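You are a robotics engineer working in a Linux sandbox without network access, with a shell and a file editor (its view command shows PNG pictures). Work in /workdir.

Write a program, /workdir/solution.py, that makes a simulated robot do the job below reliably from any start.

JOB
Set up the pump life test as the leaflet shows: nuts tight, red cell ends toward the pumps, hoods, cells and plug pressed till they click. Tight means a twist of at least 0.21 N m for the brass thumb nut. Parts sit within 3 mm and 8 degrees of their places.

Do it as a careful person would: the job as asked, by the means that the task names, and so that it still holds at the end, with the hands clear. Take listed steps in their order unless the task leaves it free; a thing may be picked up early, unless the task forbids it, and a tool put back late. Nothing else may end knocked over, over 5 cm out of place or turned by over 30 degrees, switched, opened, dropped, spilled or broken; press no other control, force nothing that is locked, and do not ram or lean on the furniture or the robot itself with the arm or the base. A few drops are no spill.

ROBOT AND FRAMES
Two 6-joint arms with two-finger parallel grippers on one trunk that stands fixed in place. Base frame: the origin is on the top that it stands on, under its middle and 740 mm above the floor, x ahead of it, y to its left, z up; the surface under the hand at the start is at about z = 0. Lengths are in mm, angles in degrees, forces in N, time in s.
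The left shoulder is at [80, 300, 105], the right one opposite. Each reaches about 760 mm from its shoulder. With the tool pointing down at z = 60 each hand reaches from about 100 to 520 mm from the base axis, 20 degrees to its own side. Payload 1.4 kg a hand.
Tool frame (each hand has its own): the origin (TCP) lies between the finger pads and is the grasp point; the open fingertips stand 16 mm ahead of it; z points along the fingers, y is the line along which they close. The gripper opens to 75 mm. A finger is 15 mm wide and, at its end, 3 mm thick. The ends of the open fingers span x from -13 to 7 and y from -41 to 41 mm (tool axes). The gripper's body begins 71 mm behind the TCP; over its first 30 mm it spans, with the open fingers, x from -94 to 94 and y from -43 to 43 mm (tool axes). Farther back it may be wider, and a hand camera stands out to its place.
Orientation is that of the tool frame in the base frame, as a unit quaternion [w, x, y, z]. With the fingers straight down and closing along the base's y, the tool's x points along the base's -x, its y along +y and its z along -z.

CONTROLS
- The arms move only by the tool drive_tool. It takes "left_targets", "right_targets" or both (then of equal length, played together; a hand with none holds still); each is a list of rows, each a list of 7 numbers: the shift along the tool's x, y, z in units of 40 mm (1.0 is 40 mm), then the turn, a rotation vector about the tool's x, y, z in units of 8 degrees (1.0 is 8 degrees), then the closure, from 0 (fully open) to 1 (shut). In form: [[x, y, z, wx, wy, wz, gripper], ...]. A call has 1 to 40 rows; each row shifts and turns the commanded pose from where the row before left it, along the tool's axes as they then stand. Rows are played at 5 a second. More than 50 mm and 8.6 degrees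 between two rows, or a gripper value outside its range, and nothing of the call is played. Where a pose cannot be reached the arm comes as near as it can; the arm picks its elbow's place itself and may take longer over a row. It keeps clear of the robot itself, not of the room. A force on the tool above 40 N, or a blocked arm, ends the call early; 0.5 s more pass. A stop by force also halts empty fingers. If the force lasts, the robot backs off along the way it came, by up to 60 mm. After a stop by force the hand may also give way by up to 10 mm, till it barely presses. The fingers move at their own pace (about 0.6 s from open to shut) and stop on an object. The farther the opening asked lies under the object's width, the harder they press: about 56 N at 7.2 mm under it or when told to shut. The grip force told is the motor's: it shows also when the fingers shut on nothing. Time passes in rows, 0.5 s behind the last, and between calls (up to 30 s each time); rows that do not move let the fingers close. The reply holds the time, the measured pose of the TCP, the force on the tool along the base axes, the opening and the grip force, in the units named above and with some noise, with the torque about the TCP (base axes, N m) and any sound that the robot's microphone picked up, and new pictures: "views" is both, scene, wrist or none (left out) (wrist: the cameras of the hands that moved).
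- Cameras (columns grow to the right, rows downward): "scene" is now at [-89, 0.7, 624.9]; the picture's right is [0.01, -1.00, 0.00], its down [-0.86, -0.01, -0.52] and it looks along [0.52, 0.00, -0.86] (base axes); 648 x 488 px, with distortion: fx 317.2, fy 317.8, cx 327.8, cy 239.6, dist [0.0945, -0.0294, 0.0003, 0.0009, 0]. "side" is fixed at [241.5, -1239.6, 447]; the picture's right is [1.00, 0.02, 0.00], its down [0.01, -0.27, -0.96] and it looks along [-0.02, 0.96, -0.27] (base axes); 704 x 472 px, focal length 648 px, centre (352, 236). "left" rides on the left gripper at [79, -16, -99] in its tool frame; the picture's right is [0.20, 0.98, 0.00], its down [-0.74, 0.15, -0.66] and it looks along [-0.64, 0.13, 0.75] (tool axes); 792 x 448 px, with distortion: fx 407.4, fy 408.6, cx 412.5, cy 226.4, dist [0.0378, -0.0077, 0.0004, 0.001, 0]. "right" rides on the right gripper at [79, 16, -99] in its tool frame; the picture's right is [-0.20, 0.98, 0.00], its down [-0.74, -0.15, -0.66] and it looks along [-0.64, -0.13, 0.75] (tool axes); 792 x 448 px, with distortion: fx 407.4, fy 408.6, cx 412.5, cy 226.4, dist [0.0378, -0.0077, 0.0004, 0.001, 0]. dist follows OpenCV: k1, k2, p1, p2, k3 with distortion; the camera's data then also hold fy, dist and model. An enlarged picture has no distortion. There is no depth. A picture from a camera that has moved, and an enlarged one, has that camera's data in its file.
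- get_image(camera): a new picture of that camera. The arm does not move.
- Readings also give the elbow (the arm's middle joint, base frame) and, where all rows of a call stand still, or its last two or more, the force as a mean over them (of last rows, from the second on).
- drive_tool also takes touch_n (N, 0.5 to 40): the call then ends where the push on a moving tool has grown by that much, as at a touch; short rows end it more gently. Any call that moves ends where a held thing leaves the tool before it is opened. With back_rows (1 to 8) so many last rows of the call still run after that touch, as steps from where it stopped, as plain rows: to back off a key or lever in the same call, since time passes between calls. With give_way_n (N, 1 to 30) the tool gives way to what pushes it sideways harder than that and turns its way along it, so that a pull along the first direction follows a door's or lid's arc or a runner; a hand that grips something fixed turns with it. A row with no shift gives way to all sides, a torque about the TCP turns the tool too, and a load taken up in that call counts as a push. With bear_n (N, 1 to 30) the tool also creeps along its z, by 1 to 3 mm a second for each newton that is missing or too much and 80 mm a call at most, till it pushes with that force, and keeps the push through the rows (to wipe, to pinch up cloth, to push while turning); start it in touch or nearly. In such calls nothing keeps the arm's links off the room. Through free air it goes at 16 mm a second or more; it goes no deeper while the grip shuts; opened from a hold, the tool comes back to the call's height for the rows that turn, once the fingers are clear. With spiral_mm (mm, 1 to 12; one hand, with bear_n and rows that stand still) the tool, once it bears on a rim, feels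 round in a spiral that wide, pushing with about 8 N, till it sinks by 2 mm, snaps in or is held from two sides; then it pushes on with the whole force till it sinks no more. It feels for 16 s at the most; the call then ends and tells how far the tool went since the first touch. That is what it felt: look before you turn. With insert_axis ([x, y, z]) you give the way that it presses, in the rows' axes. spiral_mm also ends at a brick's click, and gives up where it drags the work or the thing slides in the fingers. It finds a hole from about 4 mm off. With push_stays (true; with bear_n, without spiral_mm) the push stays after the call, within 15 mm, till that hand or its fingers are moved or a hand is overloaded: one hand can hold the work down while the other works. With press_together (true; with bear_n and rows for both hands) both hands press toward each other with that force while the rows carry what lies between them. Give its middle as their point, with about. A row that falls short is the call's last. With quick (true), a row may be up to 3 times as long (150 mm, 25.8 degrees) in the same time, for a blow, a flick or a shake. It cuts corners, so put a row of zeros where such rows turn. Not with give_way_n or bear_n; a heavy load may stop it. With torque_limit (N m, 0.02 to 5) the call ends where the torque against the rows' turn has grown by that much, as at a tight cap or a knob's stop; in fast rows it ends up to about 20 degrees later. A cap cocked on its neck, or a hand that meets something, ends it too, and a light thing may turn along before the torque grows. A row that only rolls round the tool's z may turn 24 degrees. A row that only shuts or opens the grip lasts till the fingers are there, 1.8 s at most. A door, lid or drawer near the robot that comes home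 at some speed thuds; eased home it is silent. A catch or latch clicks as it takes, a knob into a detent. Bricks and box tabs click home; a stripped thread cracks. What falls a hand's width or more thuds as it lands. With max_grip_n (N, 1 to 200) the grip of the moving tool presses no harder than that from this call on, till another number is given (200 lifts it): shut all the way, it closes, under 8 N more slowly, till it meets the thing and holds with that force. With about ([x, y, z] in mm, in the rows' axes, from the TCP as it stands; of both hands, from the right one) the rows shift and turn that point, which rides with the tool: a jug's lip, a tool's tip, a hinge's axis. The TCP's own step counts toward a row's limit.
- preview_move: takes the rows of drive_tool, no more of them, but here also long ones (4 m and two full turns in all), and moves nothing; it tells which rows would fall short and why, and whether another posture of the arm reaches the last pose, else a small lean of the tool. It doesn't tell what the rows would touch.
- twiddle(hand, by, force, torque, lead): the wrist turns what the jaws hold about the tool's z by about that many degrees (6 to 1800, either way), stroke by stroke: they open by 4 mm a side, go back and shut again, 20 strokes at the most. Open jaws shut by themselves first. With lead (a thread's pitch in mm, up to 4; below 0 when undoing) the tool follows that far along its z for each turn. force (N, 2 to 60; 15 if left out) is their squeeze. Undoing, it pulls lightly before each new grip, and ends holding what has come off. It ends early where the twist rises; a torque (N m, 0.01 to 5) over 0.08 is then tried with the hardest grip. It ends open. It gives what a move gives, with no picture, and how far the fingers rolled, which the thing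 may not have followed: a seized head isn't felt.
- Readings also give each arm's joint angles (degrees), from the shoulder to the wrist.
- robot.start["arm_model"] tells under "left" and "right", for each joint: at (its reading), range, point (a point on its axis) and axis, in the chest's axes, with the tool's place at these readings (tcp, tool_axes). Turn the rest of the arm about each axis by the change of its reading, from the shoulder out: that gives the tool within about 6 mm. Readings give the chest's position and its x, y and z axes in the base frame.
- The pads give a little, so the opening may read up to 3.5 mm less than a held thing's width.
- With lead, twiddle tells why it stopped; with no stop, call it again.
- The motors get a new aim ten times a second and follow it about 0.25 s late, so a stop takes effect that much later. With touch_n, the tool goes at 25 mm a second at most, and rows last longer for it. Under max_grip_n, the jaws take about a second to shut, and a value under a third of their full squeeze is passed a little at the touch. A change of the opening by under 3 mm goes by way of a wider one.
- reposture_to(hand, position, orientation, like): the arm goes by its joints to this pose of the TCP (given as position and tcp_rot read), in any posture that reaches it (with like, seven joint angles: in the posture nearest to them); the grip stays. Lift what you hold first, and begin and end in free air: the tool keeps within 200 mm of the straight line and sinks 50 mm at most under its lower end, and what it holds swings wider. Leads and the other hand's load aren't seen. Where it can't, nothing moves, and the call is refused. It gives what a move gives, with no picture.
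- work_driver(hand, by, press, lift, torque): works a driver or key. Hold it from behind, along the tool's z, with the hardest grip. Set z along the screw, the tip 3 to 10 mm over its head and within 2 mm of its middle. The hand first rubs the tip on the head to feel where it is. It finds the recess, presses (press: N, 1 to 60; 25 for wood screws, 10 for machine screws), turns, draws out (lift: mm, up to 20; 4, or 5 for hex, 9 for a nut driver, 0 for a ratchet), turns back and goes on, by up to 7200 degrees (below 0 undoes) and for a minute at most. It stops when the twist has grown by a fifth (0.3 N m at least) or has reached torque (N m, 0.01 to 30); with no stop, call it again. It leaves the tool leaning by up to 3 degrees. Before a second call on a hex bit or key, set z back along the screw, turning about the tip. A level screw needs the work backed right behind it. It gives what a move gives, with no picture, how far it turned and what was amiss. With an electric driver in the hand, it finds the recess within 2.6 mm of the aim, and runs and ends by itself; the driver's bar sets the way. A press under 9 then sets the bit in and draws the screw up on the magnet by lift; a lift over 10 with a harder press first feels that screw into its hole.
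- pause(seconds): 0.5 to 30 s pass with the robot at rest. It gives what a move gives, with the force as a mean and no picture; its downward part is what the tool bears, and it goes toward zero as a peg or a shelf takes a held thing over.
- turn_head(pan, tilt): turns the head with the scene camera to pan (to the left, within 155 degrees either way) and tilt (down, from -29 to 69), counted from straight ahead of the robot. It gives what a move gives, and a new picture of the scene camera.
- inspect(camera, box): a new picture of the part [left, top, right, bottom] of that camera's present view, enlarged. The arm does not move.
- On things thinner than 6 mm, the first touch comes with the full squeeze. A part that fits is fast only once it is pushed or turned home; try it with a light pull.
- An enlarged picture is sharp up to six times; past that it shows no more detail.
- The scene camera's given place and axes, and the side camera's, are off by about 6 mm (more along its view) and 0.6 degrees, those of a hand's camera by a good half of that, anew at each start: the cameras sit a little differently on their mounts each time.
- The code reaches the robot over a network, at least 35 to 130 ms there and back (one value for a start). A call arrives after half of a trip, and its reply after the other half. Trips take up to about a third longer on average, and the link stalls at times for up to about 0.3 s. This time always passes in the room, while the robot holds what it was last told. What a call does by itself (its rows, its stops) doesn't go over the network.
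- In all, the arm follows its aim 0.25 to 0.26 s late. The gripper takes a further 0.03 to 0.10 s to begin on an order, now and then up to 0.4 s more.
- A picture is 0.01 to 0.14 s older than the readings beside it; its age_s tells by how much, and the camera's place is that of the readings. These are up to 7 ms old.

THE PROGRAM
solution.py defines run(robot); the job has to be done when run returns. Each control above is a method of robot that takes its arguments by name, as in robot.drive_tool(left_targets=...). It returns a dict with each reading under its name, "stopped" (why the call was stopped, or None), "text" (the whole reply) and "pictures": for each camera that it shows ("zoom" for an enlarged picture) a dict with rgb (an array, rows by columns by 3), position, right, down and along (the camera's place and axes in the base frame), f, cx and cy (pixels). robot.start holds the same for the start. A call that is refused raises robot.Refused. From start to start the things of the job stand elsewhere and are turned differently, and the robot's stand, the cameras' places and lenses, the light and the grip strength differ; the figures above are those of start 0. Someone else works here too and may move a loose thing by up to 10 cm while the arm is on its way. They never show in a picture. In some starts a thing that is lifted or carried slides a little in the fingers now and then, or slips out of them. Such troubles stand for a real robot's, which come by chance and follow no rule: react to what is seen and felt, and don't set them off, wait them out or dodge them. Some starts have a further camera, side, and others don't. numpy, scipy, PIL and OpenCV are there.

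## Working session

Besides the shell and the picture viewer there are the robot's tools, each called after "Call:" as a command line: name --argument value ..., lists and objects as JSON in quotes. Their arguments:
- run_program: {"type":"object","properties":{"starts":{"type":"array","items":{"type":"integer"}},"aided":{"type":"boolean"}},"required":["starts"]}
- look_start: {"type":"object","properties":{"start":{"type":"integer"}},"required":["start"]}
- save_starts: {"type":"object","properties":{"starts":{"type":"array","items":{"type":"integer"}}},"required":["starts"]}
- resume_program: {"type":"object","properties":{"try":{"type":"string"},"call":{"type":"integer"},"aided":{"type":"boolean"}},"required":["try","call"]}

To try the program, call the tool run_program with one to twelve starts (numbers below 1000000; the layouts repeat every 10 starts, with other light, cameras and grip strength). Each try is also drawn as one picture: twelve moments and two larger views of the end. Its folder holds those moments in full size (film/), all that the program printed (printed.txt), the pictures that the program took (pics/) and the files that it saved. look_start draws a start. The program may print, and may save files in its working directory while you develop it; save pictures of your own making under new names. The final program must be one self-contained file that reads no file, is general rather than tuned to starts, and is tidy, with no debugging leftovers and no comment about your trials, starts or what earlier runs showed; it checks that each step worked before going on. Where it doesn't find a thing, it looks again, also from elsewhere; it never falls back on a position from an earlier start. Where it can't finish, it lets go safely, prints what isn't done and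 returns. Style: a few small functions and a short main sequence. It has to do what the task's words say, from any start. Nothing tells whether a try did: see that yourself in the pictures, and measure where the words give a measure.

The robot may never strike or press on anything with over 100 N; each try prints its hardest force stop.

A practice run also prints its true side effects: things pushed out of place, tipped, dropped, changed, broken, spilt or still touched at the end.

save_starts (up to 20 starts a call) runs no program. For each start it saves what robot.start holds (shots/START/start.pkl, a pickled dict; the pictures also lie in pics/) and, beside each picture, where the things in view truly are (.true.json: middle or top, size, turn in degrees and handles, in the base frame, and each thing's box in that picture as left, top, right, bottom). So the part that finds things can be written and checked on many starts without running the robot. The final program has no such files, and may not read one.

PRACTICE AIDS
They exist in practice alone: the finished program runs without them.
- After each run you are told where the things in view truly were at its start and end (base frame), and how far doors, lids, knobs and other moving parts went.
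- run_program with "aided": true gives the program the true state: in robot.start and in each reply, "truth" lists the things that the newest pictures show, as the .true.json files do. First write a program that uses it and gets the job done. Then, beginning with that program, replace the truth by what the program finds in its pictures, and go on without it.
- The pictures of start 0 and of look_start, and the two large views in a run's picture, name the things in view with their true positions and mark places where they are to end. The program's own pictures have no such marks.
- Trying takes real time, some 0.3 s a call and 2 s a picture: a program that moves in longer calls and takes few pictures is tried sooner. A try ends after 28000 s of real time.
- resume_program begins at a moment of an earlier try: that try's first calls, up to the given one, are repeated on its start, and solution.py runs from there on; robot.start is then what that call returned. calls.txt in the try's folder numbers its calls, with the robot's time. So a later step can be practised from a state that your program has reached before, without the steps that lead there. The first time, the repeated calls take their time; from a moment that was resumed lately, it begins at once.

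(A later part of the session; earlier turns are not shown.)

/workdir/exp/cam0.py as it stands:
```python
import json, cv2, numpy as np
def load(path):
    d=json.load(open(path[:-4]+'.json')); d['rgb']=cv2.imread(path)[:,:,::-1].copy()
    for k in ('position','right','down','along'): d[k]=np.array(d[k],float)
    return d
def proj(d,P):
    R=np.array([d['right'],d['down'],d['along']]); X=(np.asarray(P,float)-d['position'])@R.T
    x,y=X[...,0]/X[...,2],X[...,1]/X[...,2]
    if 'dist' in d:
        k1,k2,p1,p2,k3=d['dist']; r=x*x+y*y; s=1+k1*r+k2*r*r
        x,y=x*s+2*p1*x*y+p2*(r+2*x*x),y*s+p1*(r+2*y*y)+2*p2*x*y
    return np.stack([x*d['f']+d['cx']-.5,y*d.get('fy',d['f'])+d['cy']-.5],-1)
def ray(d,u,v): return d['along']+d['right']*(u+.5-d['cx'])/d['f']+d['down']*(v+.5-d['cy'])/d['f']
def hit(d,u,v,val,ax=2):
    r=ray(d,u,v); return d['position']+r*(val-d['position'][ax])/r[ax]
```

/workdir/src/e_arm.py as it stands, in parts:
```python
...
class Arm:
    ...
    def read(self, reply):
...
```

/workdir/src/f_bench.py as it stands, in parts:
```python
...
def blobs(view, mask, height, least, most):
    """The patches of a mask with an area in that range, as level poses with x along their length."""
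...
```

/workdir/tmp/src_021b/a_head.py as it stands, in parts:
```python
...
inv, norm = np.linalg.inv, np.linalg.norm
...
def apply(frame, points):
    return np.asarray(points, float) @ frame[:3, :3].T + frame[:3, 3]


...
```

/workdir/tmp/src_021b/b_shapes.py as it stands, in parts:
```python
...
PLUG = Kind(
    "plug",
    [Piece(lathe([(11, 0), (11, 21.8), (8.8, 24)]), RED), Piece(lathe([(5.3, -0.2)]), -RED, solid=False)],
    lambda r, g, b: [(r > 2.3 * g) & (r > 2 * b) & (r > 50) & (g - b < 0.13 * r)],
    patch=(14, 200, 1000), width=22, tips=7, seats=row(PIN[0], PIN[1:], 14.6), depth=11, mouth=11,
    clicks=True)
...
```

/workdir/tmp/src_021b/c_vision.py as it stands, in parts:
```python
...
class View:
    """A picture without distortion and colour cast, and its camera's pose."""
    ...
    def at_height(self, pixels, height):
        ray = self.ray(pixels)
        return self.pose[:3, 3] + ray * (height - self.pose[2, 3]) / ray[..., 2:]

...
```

Call:
run_program --starts '[251,260,261,262,263,264,265,266,267,268,269]'

```text
start 251: the program ran to its end; ended at 1484 s after 1069 calls; force stops 0; side effects: none; picture: runs/028_start251/film.png
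truly, at the start (base frame, mm): clamp bar middle [420.0, 45.0, 20.0], turned -90.0 degrees; contact socket middle [137.0, 330.0, 13.0], turned -82.0 degrees; green-banded pump middle [340.0, 325.0, 55.0], turned -90.0 degrees; contact socket middle [131.0, 213.0, 13.0], turned -100.0 degrees; green-banded pump middle [400.0, 325.0, 55.0], turned -20.0 degrees; contact socket middle [194.0, 246.0, 13.0], turned -68.0 degrees; green-banded pump middle [340.0, 265.0, 55.0], turned 50.0 degrees; contact socket middle [267.0, 269.0, 13.0], turned -95.0 degrees; green-banded pump middle [400.0, 265.0, 55.0], turned 120.0 degrees; blue battery cell middle [400.0, -148.0, 13.0], turned -90.0 degrees; mist hood middle [148.0, -124.0, 25.0], turned -82.0 degrees; blue battery cell middle [400.0, -194.0, 13.0], turned 90.0 degrees; mist hood middle [151.0, -254.0, 25.0], turned -53.0 degrees; blue battery cell middle [403.0, -255.0, 13.0], turned 90.0 degrees; mist hood middle [154.0, -180.0, 25.0], turned -86.0 degrees; blue battery cell middle [400.0, -286.0, 13.0], turned -90.0 degrees
truly, at the end (base frame, mm): clamp bar middle [299.0, 45.0, 86.0], turned -90.0 degrees; contact socket middle [299.0, 120.0, 25.0], turned -123.0 degrees; green-banded pump middle [300.0, -30.0, 65.0], turned -151.0 degrees; contact socket middle [299.0, 70.0, 25.0], turned -143.0 degrees; green-banded pump middle [299.0, 70.0, 65.0], turned -54.0 degrees; contact socket middle [299.0, 20.0, 25.0], turned -140.0 degrees; green-banded pump middle [299.0, 19.0, 65.0], turned -21.0 degrees; contact socket middle [300.0, -30.0, 25.0], turned 173.0 degrees; green-banded pump middle [299.0, 119.0, 65.0], turned 25.0 degrees; blue battery cell middle [224.0, 70.0, 22.0], turned -90.0 degrees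; mist hood middle [299.0, 120.0, 111.0], turned -54.0 degrees; blue battery cell middle [224.0, -30.0, 22.0], turned -90.0 degrees; mist hood middle [299.0, -30.0, 111.0], turned 120.0 degrees; blue battery cell middle [224.0, 20.0, 22.0], turned -90.0 degrees; mist hood middle [299.0, 20.0, 111.0], turned -54.0 degrees; blue battery cell middle [224.0, 120.0, 22.0], turned -90.0 degrees
The pump life test is set up.

start 260: the program ran to its end; ended at 1687 s after 1186 calls; force stops 0; side effects: none; picture: runs/028_start260/film.png
truly, at the start (base frame, mm): clamp bar middle [470.0, -3.0, 20.0], turned -89.0 degrees; contact socket middle [166.0, 268.0, 13.0], turned -88.0 degrees; green-banded pump middle [390.0, 275.0, 55.0], turned -90.0 degrees; contact socket middle [151.0, 137.0, 13.0], turned -119.0 degrees; green-banded pump middle [450.0, 275.0, 55.0], turned -20.0 degrees; contact socket middle [300.0, 299.0, 13.0], turned -96.0 degrees; green-banded pump middle [390.0, 215.0, 55.0], turned 50.0 degrees; contact socket middle [294.0, 186.0, 13.0], turned -80.0 degrees; green-banded pump middle [450.0, 215.0, 55.0], turned 120.0 degrees; blue battery cell middle [450.0, -198.0, 13.0], turned -90.0 degrees; mist hood middle [119.0, -139.0, 25.0], turned -59.0 degrees; blue battery cell middle [450.0, -244.0, 13.0], turned 90.0 degrees; mist hood middle [174.0, -175.0, 25.0], turned -73.0 degrees; blue battery cell middle [450.0, -290.0, 13.0], turned 90.0 degrees; mist hood middle [288.0, -196.0, 25.0], turned -112.0 degrees; blue battery cell middle [450.0, -336.0, 13.0], turned -90.0 degrees
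truly, at the end (base frame, mm): clamp bar middle [350.0, -6.0, 86.0], turned -90.0 degrees; contact socket middle [349.0, 70.0, 25.0], turned 179.0 degrees; green-banded pump middle [350.0, -80.0, 65.0], turned -136.0 degrees; contact socket middle [349.0, 20.0, 25.0], turned -125.0 degrees; green-banded pump middle [349.0, 19.0, 65.0], turned -77.0 degrees; contact socket middle [350.0, -81.0, 25.0], turned 179.0 degrees; green-banded pump middle [349.0, -31.0, 65.0], turned -8.0 degrees; contact socket middle [349.0, -30.0, 25.0], turned -106.0 degrees; green-banded pump middle [348.0, 70.0, 65.0], turned 63.0 degrees; blue battery cell middle [274.0, 20.0, 22.0], turned -90.0 degrees; mist hood middle [350.0, 69.0, 111.0], turned -19.0 degrees; blue battery cell middle [274.0, -80.0, 22.0], turned -90.0 degrees; mist hood middle [350.0, -81.0, 111.0], turned -40.0 degrees; blue battery cell middle [274.0, -30.0, 22.0], turned -90.0 degrees; mist hood middle [350.0, 19.0, 111.0], turned -102.0 degrees; blue battery cell middle [274.0, 70.0, 22.0], turned -90.0 degrees
The pump life test is set up.

start 261: the program ran to its end; ended at 1674 s after 1148 calls; force stops 0; side effects: none; picture: runs/028_start261/film.png
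truly, at the start (base frame, mm): clamp bar middle [420.0, 45.0, 20.0], turned -90.0 degrees; contact socket middle [137.0, 330.0, 13.0], turned -82.0 degrees; green-banded pump middle [340.0, 325.0, 55.0], turned -90.0 degrees; contact socket middle [131.0, 213.0, 13.0], turned -100.0 degrees; green-banded pump middle [400.0, 325.0, 55.0], turned -20.0 degrees; contact socket middle [194.0, 246.0, 13.0], turned -68.0 degrees; green-banded pump middle [340.0, 265.0, 55.0], turned 50.0 degrees; contact socket middle [267.0, 269.0, 13.0], turned -95.0 degrees; green-banded pump middle [400.0, 265.0, 55.0], turned 120.0 degrees; blue battery cell middle [400.0, -148.0, 13.0], turned -90.0 degrees; mist hood middle [148.0, -124.0, 25.0], turned -82.0 degrees; blue battery cell middle [400.0, -194.0, 13.0], turned 90.0 degrees; mist hood middle [151.0, -254.0, 25.0], turned -53.0 degrees; blue battery cell middle [403.0, -255.0, 13.0], turned 90.0 degrees; mist hood middle [154.0, -180.0, 25.0], turned -86.0 degrees; blue battery cell middle [400.0, -286.0, 13.0], turned -90.0 degrees
truly, at the end (base frame, mm): clamp bar middle [299.0, 45.0, 86.0], turned -90.0 degrees; contact socket middle [299.0, 120.0, 25.0], turned -127.0 degrees; green-banded pump middle [299.0, -30.0, 65.0], turned -143.0 degrees; contact socket middle [300.0, -30.0, 25.0], turned 147.0 degrees; green-banded pump middle [299.0, 70.0, 65.0], turned -56.0 degrees; contact socket middle [299.0, 70.0, 25.0], turned -136.0 degrees; green-banded pump middle [298.0, 20.0, 65.0], turned -14.0 degrees; contact socket middle [299.0, 20.0, 25.0], turned -152.0 degrees; green-banded pump middle [299.0, 120.0, 65.0], turned 60.0 degrees; blue battery cell middle [224.0, 70.0, 22.0], turned -90.0 degrees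; mist hood middle [299.0, 120.0, 111.0], turned -55.0 degrees; blue battery cell middle [224.0, -30.0, 22.0], turned -90.0 degrees; mist hood middle [299.0, -30.0, 111.0], turned 122.0 degrees; blue battery cell middle [224.0, 20.0, 22.0], turned -90.0 degrees; mist hood middle [299.0, 20.0, 111.0], turned -53.0 degrees; blue battery cell middle [224.0, 120.0, 22.0], turned -90.0 degrees
Trying again, as the socket is no longer where it was.
The pump life test is set up.

start 262: the program ran to its end; ended at 1591 s after 1173 calls; force stops 0; side effects: none; picture: runs/028_start262/film.png
truly, at the start (base frame, mm): clamp bar middle [470.0, -5.0, 20.0], turned -90.0 degrees; contact socket middle [150.0, 241.0, 13.0], turned -88.0 degrees; green-banded pump middle [390.0, 275.0, 55.0], turned -90.0 degrees; contact socket middle [156.0, 110.0, 13.0], turned -78.0 degrees; green-banded pump middle [450.0, 275.0, 55.0], turned -20.0 degrees; contact socket middle [277.0, 271.0, 13.0], turned -68.0 degrees; green-banded pump middle [390.0, 215.0, 55.0], turned 50.0 degrees; contact socket middle [291.0, 204.0, 13.0], turned -85.0 degrees; green-banded pump middle [450.0, 215.0, 55.0], turned 120.0 degrees; blue battery cell middle [450.0, -198.0, 13.0], turned -90.0 degrees; mist hood middle [181.0, -186.0, 25.0], turned -56.0 degrees; blue battery cell middle [450.0, -244.0, 13.0], turned 90.0 degrees; mist hood middle [238.0, -269.0, 25.0], turned -76.0 degrees; blue battery cell middle [457.0, -275.0, 13.0], turned 90.0 degrees; mist hood middle [351.0, -194.0, 25.0], turned -92.0 degrees; blue battery cell middle [439.0, -336.0, 13.0], turned -91.0 degrees
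truly, at the end (base frame, mm): clamp bar middle [349.0, -5.0, 86.0], turned -90.0 degrees; contact socket middle [351.0, 70.0, 25.0], turned 175.0 degrees; green-banded pump middle [349.0, -79.0, 65.0], turned -131.0 degrees; contact socket middle [349.0, -30.0, 25.0], turned -73.0 degrees; green-banded pump middle [349.0, 21.0, 65.0], turned -45.0 degrees; contact socket middle [350.0, 21.0, 25.0], turned -138.0 degrees; green-banded pump middle [349.0, -29.0, 65.0], turned -8.0 degrees; contact socket middle [350.0, -80.0, 25.0], turned -160.0 degrees; green-banded pump middle [351.0, 70.0, 65.0], turned 94.0 degrees; blue battery cell middle [274.0, 20.0, 22.0], turned -90.0 degrees; mist hood middle [349.0, -30.0, 111.0], turned -24.0 degrees; blue battery cell middle [274.0, -30.0, 22.0], turned -91.0 degrees; mist hood middle [349.0, 20.0, 111.0], turned -12.0 degrees; blue battery cell middle [274.0, -80.0, 22.0], turned -89.0 degrees; mist hood middle [349.0, -80.0, 111.0], turned -70.0 degrees; blue battery cell middle [274.0, 70.0, 22.0], turned -90.0 degrees
Trying again, as the socket is no longer where it was.
The pump life test is set up.

start 263: the program ran to its end; ended at 1513 s after 1100 calls; force stops 0; side effects: none; picture: runs/028_start263/film.png
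truly, at the start (base frame, mm): clamp bar middle [473.0, -3.0, 20.0], turned -90.0 degrees; contact socket middle [155.0, 184.0, 13.0], turned -80.0 degrees; green-banded pump middle [390.0, 275.0, 55.0], turned -90.0 degrees; contact socket middle [154.0, 97.0, 13.0], turned -81.0 degrees; green-banded pump middle [450.0, 275.0, 55.0], turned -20.0 degrees; contact socket middle [196.0, 301.0, 13.0], turned -113.0 degrees; green-banded pump middle [390.0, 215.0, 55.0], turned 50.0 degrees; contact socket middle [236.0, 228.0, 13.0], turned -100.0 degrees; green-banded pump middle [450.0, 215.0, 55.0], turned 120.0 degrees; blue battery cell middle [450.0, -198.0, 13.0], turned -90.0 degrees; mist hood middle [155.0, -158.0, 25.0], turned -51.0 degrees; blue battery cell middle [437.0, -259.0, 13.0], turned 89.0 degrees; mist hood middle [245.0, -293.0, 25.0], turned -64.0 degrees; blue battery cell middle [450.0, -290.0, 13.0], turned 90.0 degrees; mist hood middle [378.0, -214.0, 25.0], turned -86.0 degrees; blue battery cell middle [450.0, -336.0, 13.0], turned -90.0 degrees
truly, at the end (base frame, mm): clamp bar middle [349.0, -6.0, 86.0], turned -90.0 degrees; contact socket middle [349.0, 21.0, 25.0], turned -117.0 degrees; green-banded pump middle [349.0, -79.0, 65.0], turned -132.0 degrees; contact socket middle [349.0, -80.0, 25.0], turned -103.0 degrees; green-banded pump middle [349.0, 21.0, 65.0], turned -46.0 degrees; contact socket middle [349.0, 70.0, 25.0], turned 131.0 degrees; green-banded pump middle [349.0, -31.0, 65.0], turned -19.0 degrees; contact socket middle [349.0, -30.0, 25.0], turned -153.0 degrees; green-banded pump middle [349.0, 70.0, 65.0], turned 94.0 degrees; blue battery cell middle [274.0, 20.0, 22.0], turned -90.0 degrees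; mist hood middle [349.0, 69.0, 111.0], turned -2.0 degrees; blue battery cell middle [274.0, -30.0, 22.0], turned -90.0 degrees; mist hood middle [349.0, -31.0, 111.0], turned -1.0 degrees; blue battery cell middle [274.0, -80.0, 22.0], turned -90.0 degrees; mist hood middle [349.0, -81.0, 111.0], turned -50.0 degrees; blue battery cell middle [274.0, 70.0, 22.0], turned -90.0 degrees
The pump life test is set up.

start 264: the program ran to its end; ended at 1507 s after 1110 calls; force stops 0; side effects: none; picture: runs/028_start264/film.png
truly, at the start (base frame, mm): clamp bar middle [420.0, 45.0, 20.0], turned -90.0 degrees; contact socket middle [200.0, 329.0, 13.0], turned -85.0 degrees; green-banded pump middle [340.0, 325.0, 55.0], turned -90.0 degrees; contact socket middle [115.0, 199.0, 13.0], turned -104.0 degrees; green-banded pump middle [400.0, 325.0, 55.0], turned -20.0 degrees; contact socket middle [198.0, 267.0, 13.0], turned -125.0 degrees; green-banded pump middle [340.0, 265.0, 55.0], turned 50.0 degrees; contact socket middle [273.0, 301.0, 13.0], turned -91.0 degrees; green-banded pump middle [400.0, 265.0, 55.0], turned 120.0 degrees; blue battery cell middle [400.0, -148.0, 13.0], turned -90.0 degrees; mist hood middle [104.0, -43.0, 25.0], turned -104.0 degrees; blue battery cell middle [400.0, -194.0, 13.0], turned 90.0 degrees; mist hood middle [90.0, -123.0, 25.0], turned -95.0 degrees; blue battery cell middle [400.0, -240.0, 13.0], turned 90.0 degrees; mist hood middle [181.0, -149.0, 25.0], turned -62.0 degrees; blue battery cell middle [399.0, -286.0, 13.0], turned -91.0 degrees
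truly, at the end (base frame, mm): clamp bar middle [299.0, 45.0, 86.0], turned -90.0 degrees; contact socket middle [299.0, -30.0, 25.0], turned 139.0 degrees; green-banded pump middle [299.0, 20.0, 65.0], turned -179.0 degrees; contact socket middle [300.0, 121.0, 25.0], turned -156.0 degrees; green-banded pump middle [299.0, 121.0, 65.0], turned -47.0 degrees; contact socket middle [299.0, 20.0, 25.0], turned 152.0 degrees; green-banded pump middle [299.0, -29.0, 65.0], turned 5.0 degrees; contact socket middle [300.0, 70.0, 25.0], turned -97.0 degrees; green-banded pump middle [300.0, 71.0, 65.0], turned 91.0 degrees; blue battery cell middle [224.0, 70.0, 22.0], turned -90.0 degrees; mist hood middle [299.0, 120.0, 111.0], turned -58.0 degrees; blue battery cell middle [224.0, -30.0, 22.0], turned -90.0 degrees; mist hood middle [299.0, 20.0, 111.0], turned -86.0 degrees; blue battery cell middle [224.0, 20.0, 22.0], turned -90.0 degrees; mist hood middle [299.0, 70.0, 111.0], turned -35.0 degrees; blue battery cell middle [224.0, 120.0, 22.0], turned -90.0 degrees
The pump life test is set up.

start 265: the program ran to its end; ended at 11 s after 7 calls; force stops 0; side effects: none; picture: runs/028_start265/film.png
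truly, at the start (base frame, mm): clamp bar middle [470.0, 45.0, 20.0], turned -90.0 degrees; contact socket middle [154.0, 260.0, 13.0], turned -80.0 degrees; green-banded pump middle [390.0, 325.0, 55.0], turned -90.0 degrees; contact socket middle [178.0, 147.0, 13.0], turned -76.0 degrees; green-banded pump middle [450.0, 325.0, 55.0], turned -20.0 degrees; contact socket middle [222.0, 313.0, 13.0], turned -51.0 degrees; green-banded pump middle [390.0, 265.0, 55.0], turned 50.0 degrees; contact socket middle [294.0, 294.0, 13.0], turned -68.0 degrees; green-banded pump middle [450.0, 265.0, 55.0], turned 120.0 degrees; blue battery cell middle [450.0, -148.0, 13.0], turned -90.0 degrees; mist hood middle [109.0, -60.0, 25.0], turned -58.0 degrees; blue battery cell middle [451.0, -213.0, 13.0], turned 90.0 degrees; mist hood middle [127.0, -223.0, 25.0], turned -59.0 degrees; blue battery cell middle [450.0, -240.0, 13.0], turned 90.0 degrees; mist hood middle [360.0, -166.0, 25.0], turned -68.0 degrees; blue battery cell middle [450.0, -286.0, 13.0], turned -90.0 degrees
truly, at the end (base frame, mm): clamp bar middle [470.0, 45.0, 20.0], turned -90.0 degrees; contact socket middle [154.0, 260.0, 13.0], turned -80.0 degrees; green-banded pump middle [390.0, 325.0, 55.0], turned -90.0 degrees; contact socket middle [178.0, 147.0, 13.0], turned -76.0 degrees; green-banded pump middle [450.0, 325.0, 55.0], turned -20.0 degrees; contact socket middle [222.0, 313.0, 13.0], turned -51.0 degrees; green-banded pump middle [390.0, 265.0, 55.0], turned 50.0 degrees; contact socket middle [294.0, 294.0, 13.0], turned -68.0 degrees; green-banded pump middle [450.0, 265.0, 55.0], turned 120.0 degrees; blue battery cell middle [450.0, -148.0, 13.0], turned -90.0 degrees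; mist hood middle [109.0, -60.0, 25.0], turned -58.0 degrees; blue battery cell middle [451.0, -213.0, 13.0], turned 90.0 degrees; mist hood middle [127.0, -223.0, 25.0], turned -59.0 degrees; blue battery cell middle [450.0, -240.0, 13.0], turned 90.0 degrees; mist hood middle [360.0, -166.0, 25.0], turned -68.0 degrees; blue battery cell middle [450.0, -286.0, 13.0], turned -90.0 degrees
Stopped, as the fixture was not found. Not fitted: 4 socket, 4 pump, 1 bar, 2 nut, 4 hood, 4 cell, 1 plug.

start 266: the program ran to its end; ended at 1455 s after 1126 calls; force stops 0; side effects: none; picture: runs/028_start266/film.png
truly, at the start (base frame, mm): clamp bar middle [470.0, -5.0, 20.0], turned -90.0 degrees; contact socket middle [165.0, 239.0, 13.0], turned -95.0 degrees; green-banded pump middle [390.0, 275.0, 55.0], turned -90.0 degrees; contact socket middle [115.0, 79.0, 13.0], turned -99.0 degrees; green-banded pump middle [450.0, 275.0, 55.0], turned -20.0 degrees; contact socket middle [234.0, 282.0, 13.0], turned -62.0 degrees; green-banded pump middle [390.0, 215.0, 55.0], turned 50.0 degrees; contact socket middle [260.0, 195.0, 13.0], turned -126.0 degrees; green-banded pump middle [450.0, 215.0, 55.0], turned 120.0 degrees; blue battery cell middle [450.0, -198.0, 13.0], turned -90.0 degrees; mist hood middle [163.0, -139.0, 25.0], turned -107.0 degrees; blue battery cell middle [450.0, -244.0, 13.0], turned 90.0 degrees; mist hood middle [119.0, -206.0, 25.0], turned -96.0 degrees; blue battery cell middle [450.0, -305.0, 13.0], turned 90.0 degrees; mist hood middle [238.0, -231.0, 25.0], turned -85.0 degrees; blue battery cell middle [450.0, -336.0, 13.0], turned -90.0 degrees
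truly, at the end (base frame, mm): clamp bar middle [350.0, -5.0, 86.0], turned -90.0 degrees; contact socket middle [349.0, 70.0, 25.0], turned -179.0 degrees; green-banded pump middle [348.0, -80.0, 65.0], turned -131.0 degrees; contact socket middle [349.0, -80.0, 25.0], turned -119.0 degrees; green-banded pump middle [349.0, 21.0, 65.0], turned -41.0 degrees; contact socket middle [350.0, 21.0, 25.0], turned -132.0 degrees; green-banded pump middle [350.0, -30.0, 65.0], turned -7.0 degrees; contact socket middle [350.0, -30.0, 25.0], turned -155.0 degrees; green-banded pump middle [349.0, 71.0, 65.0], turned 95.0 degrees; blue battery cell middle [274.0, 70.0, 22.0], turned -90.0 degrees; mist hood middle [350.0, 70.0, 111.0], turned -63.0 degrees; blue battery cell middle [274.0, -80.0, 22.0], turned -90.0 degrees; mist hood middle [350.0, -80.0, 111.0], turned -89.0 degrees; blue battery cell middle [274.0, -30.0, 22.0], turned -90.0 degrees; mist hood middle [350.0, -30.0, 111.0], turned -36.0 degrees; blue battery cell middle [274.0, 20.0, 22.0], turned -90.0 degrees
The pump life test is set up.

start 267: the program ran to its end; ended at 1631 s after 1168 calls; force stops 0; side effects: none; picture: runs/028_start267/film.png
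truly, at the start (base frame, mm): clamp bar middle [470.0, -5.0, 20.0], turned -90.0 degrees; contact socket middle [168.0, 270.0, 13.0], turned -96.0 degrees; green-banded pump middle [390.0, 275.0, 55.0], turned -90.0 degrees; contact socket middle [177.0, 146.0, 13.0], turned -78.0 degrees; green-banded pump middle [450.0, 275.0, 55.0], turned -20.0 degrees; contact socket middle [222.0, 250.0, 13.0], turned -79.0 degrees; green-banded pump middle [390.0, 215.0, 55.0], turned 50.0 degrees; contact socket middle [294.0, 246.0, 13.0], turned -72.0 degrees; green-banded pump middle [450.0, 215.0, 55.0], turned 120.0 degrees; blue battery cell middle [450.0, -198.0, 13.0], turned -90.0 degrees; mist hood middle [138.0, -160.0, 25.0], turned -110.0 degrees; blue battery cell middle [450.0, -244.0, 13.0], turned 90.0 degrees; mist hood middle [226.0, -219.0, 25.0], turned -98.0 degrees; blue battery cell middle [450.0, -290.0, 13.0], turned 90.0 degrees; mist hood middle [284.0, -222.0, 25.0], turned -102.0 degrees; blue battery cell middle [450.0, -336.0, 13.0], turned -90.0 degrees
truly, at the end (base frame, mm): clamp bar middle [349.0, -6.0, 86.0], turned -90.0 degrees; contact socket middle [349.0, 70.0, 25.0], turned 170.0 degrees; green-banded pump middle [349.0, -80.0, 65.0], turned -133.0 degrees; contact socket middle [349.0, -30.0, 25.0], turned -87.0 degrees; green-banded pump middle [349.0, 21.0, 65.0], turned -45.0 degrees; contact socket middle [349.0, 20.0, 25.0], turned -139.0 degrees; green-banded pump middle [349.0, -31.0, 65.0], turned -8.0 degrees; contact socket middle [349.0, -80.0, 25.0], turned -148.0 degrees; green-banded pump middle [349.0, 71.0, 65.0], turned 95.0 degrees; blue battery cell middle [274.0, 20.0, 22.0], turned -90.0 degrees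; mist hood middle [349.0, 69.0, 111.0], turned -70.0 degrees; blue battery cell middle [274.0, -80.0, 22.0], turned -90.0 degrees; mist hood middle [349.0, -31.0, 111.0], turned -50.0 degrees; blue battery cell middle [274.0, -30.0, 22.0], turned -90.0 degrees; mist hood middle [349.0, 19.0, 111.0], turned -74.0 degrees; blue battery cell middle [274.0, 70.0, 22.0], turned -90.0 degrees
The pump life test is set up.

start 268: the program ran to its end; ended at 1491 s after 1115 calls; force stops 0; side effects: none; picture: runs/028_start268/film.png
truly, at the start (base frame, mm): clamp bar middle [470.0, -5.0, 20.0], turned -90.0 degrees; contact socket middle [150.0, 264.0, 13.0], turned -109.0 degrees; green-banded pump middle [390.0, 275.0, 55.0], turned -90.0 degrees; contact socket middle [219.0, 189.0, 13.0], turned -82.0 degrees; green-banded pump middle [450.0, 275.0, 55.0], turned -20.0 degrees; contact socket middle [293.0, 276.0, 13.0], turned -98.0 degrees; green-banded pump middle [390.0, 215.0, 55.0], turned 50.0 degrees; contact socket middle [321.0, 211.0, 13.0], turned -77.0 degrees; green-banded pump middle [450.0, 215.0, 55.0], turned 120.0 degrees; blue battery cell middle [450.0, -198.0, 13.0], turned -90.0 degrees; mist hood middle [198.0, -207.0, 25.0], turned -117.0 degrees; blue battery cell middle [450.0, -244.0, 13.0], turned 90.0 degrees; mist hood middle [345.0, -325.0, 25.0], turned -62.0 degrees; blue battery cell middle [450.0, -290.0, 13.0], turned 90.0 degrees; mist hood middle [272.0, -223.0, 25.0], turned -97.0 degrees; blue battery cell middle [450.0, -336.0, 13.0], turned -90.0 degrees
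truly, at the end (base frame, mm): clamp bar middle [350.0, -4.0, 86.0], turned -90.0 degrees; contact socket middle [349.0, 70.0, 25.0], turned 155.0 degrees; green-banded pump middle [349.0, -79.0, 65.0], turned -143.0 degrees; contact socket middle [350.0, -31.0, 25.0], turned -123.0 degrees; green-banded pump middle [349.0, 70.0, 65.0], turned -119.0 degrees; contact socket middle [349.0, -79.0, 25.0], turned -177.0 degrees; green-banded pump middle [350.0, -31.0, 65.0], turned -4.0 degrees; contact socket middle [349.0, 20.0, 25.0], turned -120.0 degrees; green-banded pump middle [349.0, 21.0, 65.0], turned 96.0 degrees; blue battery cell middle [274.0, 20.0, 22.0], turned -90.0 degrees; mist hood middle [350.0, -29.0, 111.0], turned -82.0 degrees; blue battery cell middle [274.0, -80.0, 22.0], turned -90.0 degrees; mist hood middle [350.0, 21.0, 111.0], turned -11.0 degrees; blue battery cell middle [274.0, -30.0, 22.0], turned -90.0 degrees; mist hood middle [350.0, 71.0, 111.0], turned -65.0 degrees; blue battery cell middle [274.0, 70.0, 22.0], turned -90.0 degrees
The pump life test is set up.

start 269: the program ran to its end; ended at 1557 s after 1157 calls; force stops 0; side effects: none; picture: runs/028_start269/film.png
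truly, at the start (base frame, mm): clamp bar middle [470.0, -5.0, 20.0], turned -90.0 degrees; contact socket middle [305.0, 333.0, 13.0], turned -81.0 degrees; green-banded pump middle [390.0, 275.0, 55.0], turned -90.0 degrees; contact socket middle [253.0, 195.0, 13.0], turned -67.0 degrees; green-banded pump middle [450.0, 275.0, 55.0], turned -20.0 degrees; contact socket middle [249.0, 300.0, 13.0], turned -108.0 degrees; green-banded pump middle [390.0, 215.0, 55.0], turned 50.0 degrees; contact socket middle [185.0, 210.0, 13.0], turned -54.0 degrees; green-banded pump middle [450.0, 215.0, 55.0], turned 120.0 degrees; blue battery cell middle [450.0, -198.0, 13.0], turned -90.0 degrees; mist hood middle [184.0, -155.0, 25.0], turned -104.0 degrees; blue battery cell middle [450.0, -244.0, 13.0], turned 90.0 degrees; mist hood middle [245.0, -215.0, 25.0], turned -106.0 degrees; blue battery cell middle [450.0, -290.0, 13.0], turned 90.0 degrees; mist hood middle [300.0, -213.0, 25.0], turned -73.0 degrees; blue battery cell middle [450.0, -336.0, 13.0], turned -90.0 degrees
truly, at the end (base frame, mm): clamp bar middle [349.0, -4.0, 86.0], turned -90.0 degrees; contact socket middle [350.0, -81.0, 25.0], turned -177.0 degrees; green-banded pump middle [351.0, -81.0, 65.0], turned -122.0 degrees; contact socket middle [349.0, -30.0, 25.0], turned -105.0 degrees; green-banded pump middle [349.0, 20.0, 65.0], turned -90.0 degrees; contact socket middle [350.0, 20.0, 25.0], turned -172.0 degrees; green-banded pump middle [349.0, -30.0, 65.0], turned -9.0 degrees; contact socket middle [349.0, 70.0, 25.0], turned -129.0 degrees; green-banded pump middle [348.0, 70.0, 65.0], turned 65.0 degrees; blue battery cell middle [274.0, 20.0, 22.0], turned -90.0 degrees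; mist hood middle [349.0, -29.0, 111.0], turned -92.0 degrees; blue battery cell middle [274.0, -80.0, 22.0], turned -91.0 degrees; mist hood middle [349.0, 21.0, 111.0], turned -73.0 degrees; blue battery cell middle [274.0, -30.0, 22.0], turned -90.0 degrees; mist hood middle [349.0, 71.0, 111.0], turned -28.0 degrees; blue battery cell middle [274.0, 70.0, 22.0], turned -90.0 degrees
The pump life test is set up.
```

```bash
cd /workdir; ls runs/028_start265 runs/028_start265/pics; cat runs/028_start265/log.txt; cat runs/028_start265/calls.txt; cat exp/off.py | head -80
```

```text
runs/028_start265:
calls.txt
film
film.png
log.txt
pics
printed.txt
solution.py
views.pkl

runs/028_start265/pics:
000_left.json
000_left.png
000_right.json
000_right.png
000_scene.json
000_scene.png
000_side.json
000_side.png
004_zoom.json
004_zoom.png
005_scene.json
005_scene.png
006_zoom.json
006_zoom.png
007_scene.json
007_scene.png
008_zoom.json
008_zoom.png
[7 8s 11r] GIVEUP the fixture was not found
[7 8s 11r] CRASH Traceback (most recent call last):
  File "solution.py", line 1818, in run
    try: _run(_Counting(robot))
         ~~~~^^^^^^^^^^^^^^^^^^
  File "solution.py", line 1788, in run
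    bench.look(bench.fixture[:3, 3] + [30, 0, 30], 170)  #DEV
               ~~~~~~~~~~~~~^^^^^^^
TypeError: 'NoneType' object is not subscriptable

[7 8s 11r] END
1 4.0 s drive_tool
2 8.0 s drive_tool
3 8.1 s inspect
4 9.3 s turn_head
5 9.4 s inspect
6 10.7 s turn_head
7 10.7 s inspect
import glob
for f in sorted(glob.glob('/workdir/src/[a-z]_*.py')): exec(compile(open(f).read(),f,'exec'))
exec(open('/workdir/exp/dev.py').read())
def note(*a): pass
def note_view(*a): pass
def note_reply(*a): pass
def pieces(P): return [Piece(*p[1:]) for p in P]
def records(run):
    out=[]; f=open(run+'/views.pkl','rb')
    while True:
        try: out.append(pickle.load(f))
        except EOFError: break
    for name in ('zoom','left','right'):
        files=[p for p in sorted(glob.glob(f'{run}/pics/*_{name}.png'),key=lambda p:int(p.split('/')[-1].split('_')[0])) if '/000_' not in p]
        rs=[r for r in out if r['name']==name]
        files=files[-len(rs):] if rs else []
        for r,p in zip(rs,files): r['file']=p; r['n']=int(p.split('/')[-1].split('_')[0])
    return out
def view_of(r):
    v=View(load(r['file']),r['balance']); v.pose=r['pose']; v.rec=r
    if r['mount'] is not None:
        v.hand=r['pose']@inv(r['mount']); _,rims,roots=finger_pieces(r['gap']); v.blockers=[(v.hand,rims+roots)]
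    return v
def truth(s):
    return json.load(open(f'/workdir/shots/{s%10}/pics/000_scene.true.json'))['things']

class Rb:
    start=pickle.load(open('/workdir/shots/0/start.pkl','rb')); n=0
    def preview_move(**k): Rb.n+=1; assert len(list(k.values())[0])<=40; return dict(text='every row is in reach')
K={k.name:k for k in KINDS}
def bench_at(r):
    b=Bench(Rb); b.fixture=r['fixture']
    for n,c in r['seats'].items():
        while len(b.open_seats[K[n]])>c: b.fill_seat(K[n])
    b.parts=[Part(K[n],p) for n,p in r['parts']]
    b.trays=[(b.fixture@pose([160,0,0]),BAR.tray)]+[(b.fixture@pose([x,y,0]),PUMP.tray) for x in (80,140) for y in (220,280)]
    return b
def parked_arms(b):
    arms=[Arm(Rb,b,n) for n in ('left','right')]
    for a in arms: a.aim=a.joints=PARKED*[a.side,1,1,1,1,1]; a.opening=50
    return arms
```

View /workdir/runs/028_start265/pics/004_zoom.png

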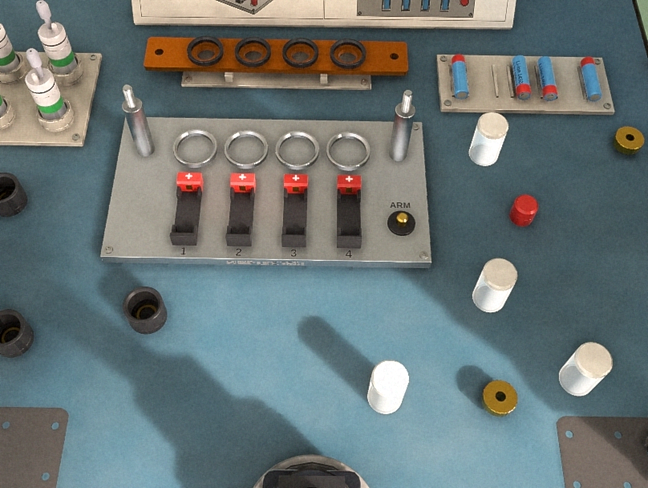

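```bash
cd /workdir && cat exp/dev.py; ls shots | wc -l; ls shots | tr '\n' ' '; ls exp tools
```

```text
import sys, glob, pickle, json
sys.path.insert(0,'/workdir/exp')
from cam0 import load
np.set_printoptions(precision=2, suppress=True, linewidth=200)
def draw(view,frame,pcs,blockers=(),im=None,sc=1):
    if im is None: im=cv2.resize(np.clip(view.rgb[:,:,::-1],0,255).astype(np.uint8),None,fx=sc,fy=sc,interpolation=cv2.INTER_CUBIC)
    P,n,c=outline(view,frame,pcs,blockers)
    if len(P)==0: return im
    uv=view.project(apply(frame,P)); e,d=nearest_edges(view,uv,n,c,2)
    ok=(norm(e-uv,axis=1)<1.2)&(d>.2)
    for p,o in zip(uv,ok): cv2.circle(im,tuple(np.rint(((p+.5)*sc-.5)*16).astype(int)),12,(0,255,0) if o else (255,0,255),-1,cv2.LINE_AA,4)
    return im
def mont(ims,cols,path):
    h=max(i.shape[0] for i in ims); w=max(i.shape[1] for i in ims)
    M=np.zeros(((len(ims)+cols-1)//cols*h,cols*w,3),np.uint8)
    for k,i in enumerate(ims): M[k//cols*h:k//cols*h+i.shape[0],k%cols*w:k%cols*w+i.shape[1]]=i
    cv2.imwrite(path,M)
def label(im,t): cv2.putText(im,t,(3,14),0,0.5,(0,255,255),1); return im
def bundle(items,build,G,rounds=4,fixed=(),spread=(20,20,20,4,4,4),verbose=True):
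    """items: list of [view,pose,blockers,(spread)]. Refines G by Schur complement."""
    G=dict(G); keys=[k for k in G if k not in fixed]
    for rd in range(rounds):
        spec=build(G); pcs=pieces(spec)
        dv=[np.stack([(np.array(build({**G,k:G[k]+.01})[i][1])-spec[i][1])*100 for k in keys],-1) for i in range(len(spec))]
        H=np.eye(len(keys))*0.3; b=np.zeros(len(keys)); stats={}
        for it in items:
            v,T,bl=it[:3]; sp=it[3] if len(it)>3 else spread
            fit=Fit(v,T,pcs,sp,0,bl); it[1]=T=fit.pose
            Js=[];ms=[];ws=[]
            for i,pc in enumerate(pcs):
                P,n,c=outline(v,T,[pc],[(T,pcs),*bl])
                if len(P)==0: continue
                uv=v.project(apply(T,P)); e,d=nearest_edges(v,uv,n,c,4 if rd<rounds-2 else 2.5); m=((uv-e)*n).sum(1)
                h=cv2.convexHull(v.project(apply(T,pc.points)).astype(np.float32),returnPoints=False)[:,0]; h2=np.roll(h,-1)
                A,B=pc.points[h],pc.points[h2]; t=np.clip(((P[:,None]-A)*(B-A)).sum(-1)/(((B-A)**2).sum(-1)+1e-12),0,1)
                k=norm(A+t[...,None]*(B-A)-P[:,None],axis=-1).argmin(1); t=t[np.arange(len(P)),k][:,None,None]
                dP=dv[i][h[k]]*(1-t)+dv[i][h2[k]]*t
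                g=np.stack([((v.project(apply(T,P+s))-uv)*n).sum(1)*100 for s in np.eye(3)*.01],1)
                Jp=np.stack([((v.project(apply(nudged(T,s),P))-uv)*n).sum(1)*100 for s in np.eye(6)*.01],1)
                Js.append(np.c_[Jp,np.einsum('nc,nck->nk',g,dP)]); ms.append(m); ws.append(d/(1+(m/(2.0 if rd<rounds-2 else 1))**2)**2)
                stats.setdefault(spec[i][0],[]).append(np.c_[m,d])
            if not Js: continue
            J=np.concatenate(Js); m=np.concatenate(ms); w=np.concatenate(ws)
            A=J.T@(J*w[:,None]); r=J.T@(w*m); K=A[6:,:6]@inv(A[:6,:6]+fit.prior)
            H+=A[6:,6:]-K@A[:6,6:]; b+=r[6:]-K@r[:6]
        d=-np.linalg.solve(H,b)
        for k,x in zip(keys,d): G[k]+=x
    if verbose:
        print({k:round(float(x),2) for k,x in G.items()})
        for k,s in stats.items():
            s=np.concatenate(s); ok=(abs(s[:,0])<1.2)&(s[:,1]>.2); print(' ',k,len(s),'found %.2f mean %.2f sd %.2f'%(ok.mean(),s[ok,0].mean(),s[ok,0].std()))
    return G
38
0 1 10 101 11 12 13 14 15 16 17 18 19 2 201 211 221 231 232 239 241 250 251 252 253 254 255 256 257 258 259 3 4 5 6 7 8 9 exp:
age.py
arm0.py
askew.py
askew2.py
brk.py
cam0.py
det.py
dev.py
ends.py
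exam1.py
foot1.py
fric.py
fric2.py
geo.py
geo2.py
geo3.py
geo4.py
h_drop.py
h_lash.py
h_step.py
hold1.py
kin0.py
look1.py
nutrange.py
off.py
ov1.py
path1.py
path2.py
plan0.py
plan1.py
plan2.py
ref1.py
right1.py
right2.py
right3.py
see.py
seen.py
self0.py
self1.py
self2.py
self3.py
self4.py
shapes0.py
stray1.py
stray2.py
stray3.py
survey.py
survey2.py
tune1.py
tune2.py

tools:
bias.py
build.py
ed.py
fails.sh
holds.py
mont.py
seg.sh
stats.py
```

```bash
cd /workdir && cat > exp/fx1.py <<'E'
exec(open('/workdir/exp/off.py').read())
for f in ('004','006','008'):
    v=View(load(f'runs/028_start265/pics/{f}_zoom.png'))
    m=PLUG.masks(*cv2.split(v.rgb))[0]
    reds=np.array([b[:3,3] for b in blobs(v,m,26,10,2000)])
    print(reds)
    mask = cv2.morphologyEx(m.astype(np.uint8) * v.valid, cv2.MORPH_OPEN, np.ones((2, 2), np.uint8))
    _, labels, stats, middles = cv2.connectedComponentsWithStats(mask)
    depths = apply(inv(v.pose), v.at_height(middles, 26))[:, 2]
    print(np.c_[middles,stats[:,4]*(depths/v.f)**2])
    if f=='004':
        print(v.rgb[172:194,181].round())
        im=np.clip(v.rgb[:,:,::-1],0,255).astype(np.uint8); im2=im.copy(); im2[mask>0]=(0,255,0)
        cv2.imwrite('tmp/see.png',cv2.resize(np.r_[im[150:220,160:380],im2[150:220,160:380]],None,fx=4,fy=4,interpolation=cv2.INTER_NEAREST))
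E
python3 exp/fx1.py
```

```text
[[ 459.69 -134.23   26.  ]
 [ 457.72 -267.47   26.  ]
 [ 419.27 -196.95   26.  ]
 [ 418.52 -223.01   26.  ]
 [ 307.02  135.6    26.  ]
 [ 307.27  122.9    26.  ]
 [ 301.17   29.04   26.  ]
 [ 307.09   86.01   26.  ]
 [ 306.8    72.75   26.  ]
 [ 300.92  -20.47   26.  ]
 [ 295.36  127.9    26.  ]
 [ 294.64   78.19   26.  ]
 [ 275.66 -179.91   26.  ]]
[[   323.1     243.93 249151.8 ]
 [   465.        4.5       7.11]
 [   458.62     58.56     51.58]
 [   587.8      61.43     57.73]
 [   523.97     89.44     87.56]
 [   549.95     90.31     81.33]
 [   183.04    178.12     59.76]
 [   196.6     178.06     63.28]
 [   296.49    184.76    288.68]
 [   235.9     178.7      35.12]
 [   250.02    179.13     40.36]
 [   349.59    185.64    283.93]
 [   189.99    188.67    125.3 ]
 [   243.36    189.98    114.69]
 [   524.3     211.      513.92]]
[[208. 107.  97.]
 [233.  89.  78.]
 [248.  82.  70.]
 [252.  81.  67.]
 [253.  79.  65.]
 [252.  78.  65.]
 [253.  79.  66.]
 [251.  83.  70.]
 [250.  93.  81.]
 [253. 113. 103.]
 [255. 124. 115.]
 [251. 107. 100.]
 [241.  72.  64.]
 [234.  55.  46.]
 [225.  56.  46.]
 [204.  55.  46.]
 [180.  51.  45.]
 [155.  49.  42.]
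 [129.  48.  43.]
 [ 99.  45.  41.]
 [ 79.  46.  44.]
 [ 68.  46.  43.]]
[[ 537.13   81.96   26.  ]
 [ 559.33  -63.93   26.  ]
 [ 558.46  -85.66   26.  ]
 [ 559.13 -107.4    26.  ]
 [ 558.9  -129.01   26.  ]
 [ 538.83 -147.08   26.  ]
 [ 457.21 -133.07   26.  ]
 [ 417.14 -193.41   26.  ]
 [ 305.08  135.86   26.  ]
 [ 305.41  123.02   26.  ]
 [ 305.2    86.02   26.  ]
 [ 305.38   72.72   26.  ]
 [ 293.08  127.76   26.  ]
 [ 299.32   29.14   26.  ]
 [ 292.64   78.23   26.  ]
 [ 299.6   -20.26   26.  ]
 [ 274.06 -179.     26.  ]]
[[   322.4     243.85 247675.98]
 [   382.06      8.35     20.62]
 [   516.36     10.45     39.86]
 [   536.28     13.44     38.42]
 [   556.36     15.45     39.46]
 [   576.39     18.04     33.31]
 [   593.29     33.29     35.76]
 [   579.6      89.02     62.14]
 [   641.69    128.       56.85]
 [   289.34    173.3      59.55]
 [   302.75    174.96     61.15]
 [   341.4     180.79     41.23]
 [   355.44    182.67     48.09]
 [   295.09    185.03    112.33]
 [   400.81    194.86    291.96]
 [   347.3     193.13    111.64]
 [   454.14    202.42    280.61]
 [   631.19    253.05    522.74]]
[[ 570.13  117.43   26.  ]
 [ 542.99   82.25   26.  ]
 [ 461.62 -268.35   26.  ]
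 [ 463.27 -134.22   26.  ]
 [ 421.91 -223.54   26.  ]
 [ 422.82 -197.25   26.  ]
 [ 278.4  -180.55   26.  ]
 [ 304.    -20.25   26.  ]
 [ 303.78   29.17   26.  ]
 [ 309.84   72.96   26.  ]
 [ 309.65   86.4    26.  ]
 [ 303.95  128.58   26.  ]
 [ 297.46   78.55   26.  ]]
[[   323.92    243.94 247664.33]
 [    74.        7.5       7.29]
 [    87.       10.       10.88]
 [   100.5      13.5       4.8 ]
 [   113.       16.5       7.16]
 [   120.26     23.47     22.36]
 [   453.42     36.18     51.63]
 [   330.18     51.24     56.8 ]
 [   422.33     69.17     88.2 ]
 [   397.44     71.86     89.89]
 [   416.98    189.79    500.98]
 [   242.21    192.29    282.96]
 [   188.96    200.38    298.57]
 [   140.77    201.91     44.84]
 [   126.06    204.24     41.29]
 [    79.56    216.43    264.97]
 [   135.35    214.19    112.68]]
```

View /workdir/tmp/see.png

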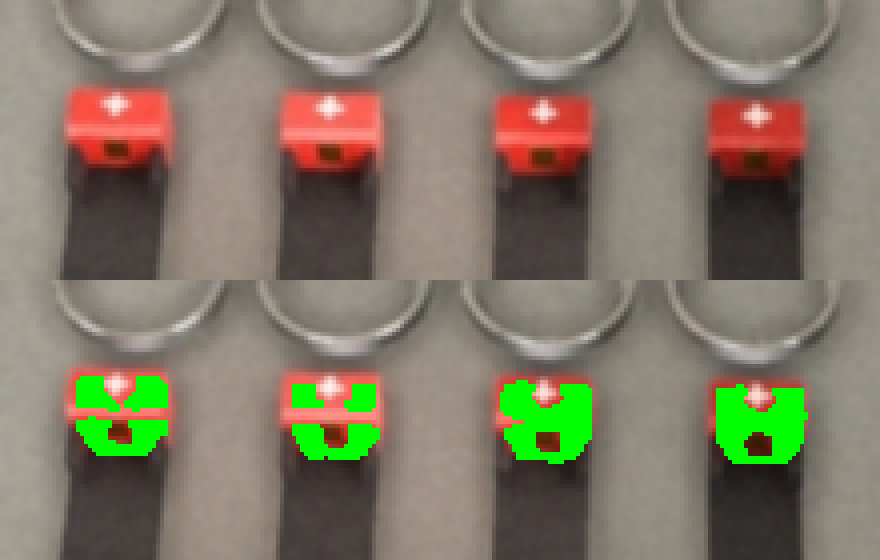

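Call:
save_starts --starts '[1000,1001,1002,1003,1004,1005,1006,1007,1008,1009,1010,1011,1012,1013,1014,1015,1016,1017,1018,1019]'

```text
shots/1000: start.pkl, pics/000_scene.true.json, pics/000_right.true.json, pics/000_left.true.json, pics/000_side.true.json
shots/1001: start.pkl, pics/000_scene.true.json, pics/000_right.true.json, pics/000_left.true.json, pics/000_side.true.json
shots/1002: start.pkl, pics/000_scene.true.json, pics/000_right.true.json, pics/000_left.true.json, pics/000_side.true.json
shots/1003: start.pkl, pics/000_scene.true.json, pics/000_right.true.json, pics/000_left.true.json, pics/000_side.true.json
shots/1004: start.pkl, pics/000_scene.true.json, pics/000_right.true.json, pics/000_left.true.json, pics/000_side.true.json
shots/1005: start.pkl, pics/000_scene.true.json, pics/000_right.true.json, pics/000_left.true.json, pics/000_side.true.json
shots/1006: start.pkl, pics/000_scene.true.json, pics/000_right.true.json, pics/000_left.true.json, pics/000_side.true.json
shots/1007: start.pkl, pics/000_scene.true.json, pics/000_right.true.json, pics/000_left.true.json, pics/000_side.true.json
shots/1008: start.pkl, pics/000_scene.true.json, pics/000_right.true.json, pics/000_left.true.json, pics/000_side.true.json
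shots/1009: start.pkl, pics/000_scene.true.json, pics/000_right.true.json, pics/000_left.true.json, pics/000_side.true.json
shots/1010: start.pkl, pics/000_scene.true.json, pics/000_right.true.json, pics/000_left.true.json, pics/000_side.true.json
shots/1011: start.pkl, pics/000_scene.true.json, pics/000_right.true.json, pics/000_left.true.json, pics/000_side.true.json
shots/1012: start.pkl, pics/000_scene.true.json, pics/000_right.true.json, pics/000_left.true.json, pics/000_side.true.json
shots/1013: start.pkl, pics/000_scene.true.json, pics/000_right.true.json, pics/000_left.true.json, pics/000_side.true.json
shots/1014: start.pkl, pics/000_scene.true.json, pics/000_right.true.json, pics/000_left.true.json, pics/000_side.true.json
shots/1015: start.pkl, pics/000_scene.true.json, pics/000_right.true.json, pics/000_left.true.json, pics/000_side.true.json
shots/1016: start.pkl, pics/000_scene.true.json, pics/000_right.true.json, pics/000_left.true.json, pics/000_side.true.json
shots/1017: start.pkl, pics/000_scene.true.json, pics/000_right.true.json, pics/000_left.true.json, pics/000_side.true.json
shots/1018: start.pkl, pics/000_scene.true.json, pics/000_right.true.json, pics/000_left.true.json, pics/000_side.true.json
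shots/1019: start.pkl, pics/000_scene.true.json, pics/000_right.true.json, pics/000_left.true.json, pics/000_side.true.json
```

```bash
cd /workdir; cat exp/survey2.py; cat exp/cam0.py | head -30; df -h . | tail -1
```

```text
def run(robot):
    bench=Bench(robot); bench.find_fixture(); F=bench.fixture
    bench.furniture.append((F,[Piece(box((60,160),(200,300),(0,100))),Piece(np.r_[box((215,400),(-150,300),[0]),box([400],(-150,300),[265])])]))
    L,R=Arm(robot,bench,'left'),Arm(robot,bench,'right')
    for a in (L,R):
        a.move(paced([a.aim]+[a.leaning(raised(a.hand,h)) for h in (15,30,50,70)])); a.park()
    for y in (200,-200): bench.look([290,y,0],245)
    bench.look(apply(F,[80,0,20]),190)
import json, cv2, numpy as np
def load(path):
    d=json.load(open(path[:-4]+'.json')); d['rgb']=cv2.imread(path)[:,:,::-1].copy()
    for k in ('position','right','down','along'): d[k]=np.array(d[k],float)
    return d
def proj(d,P):
    R=np.array([d['right'],d['down'],d['along']]); X=(np.asarray(P,float)-d['position'])@R.T
    x,y=X[...,0]/X[...,2],X[...,1]/X[...,2]
    if 'dist' in d:
        k1,k2,p1,p2,k3=d['dist']; r=x*x+y*y; s=1+k1*r+k2*r*r
        x,y=x*s+2*p1*x*y+p2*(r+2*x*x),y*s+p1*(r+2*y*y)+2*p2*x*y
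    return np.stack([x*d['f']+d['cx']-.5,y*d.get('fy',d['f'])+d['cy']-.5],-1)
def ray(d,u,v): return d['along']+d['right']*(u+.5-d['cx'])/d['f']+d['down']*(v+.5-d['cy'])/d['f']
def hit(d,u,v,val,ax=2):
    r=ray(d,u,v); return d['position']+r*(val-d['position'][ax])/r[ax]
/dev/vda        252G  8.2G   73G  11% /
```

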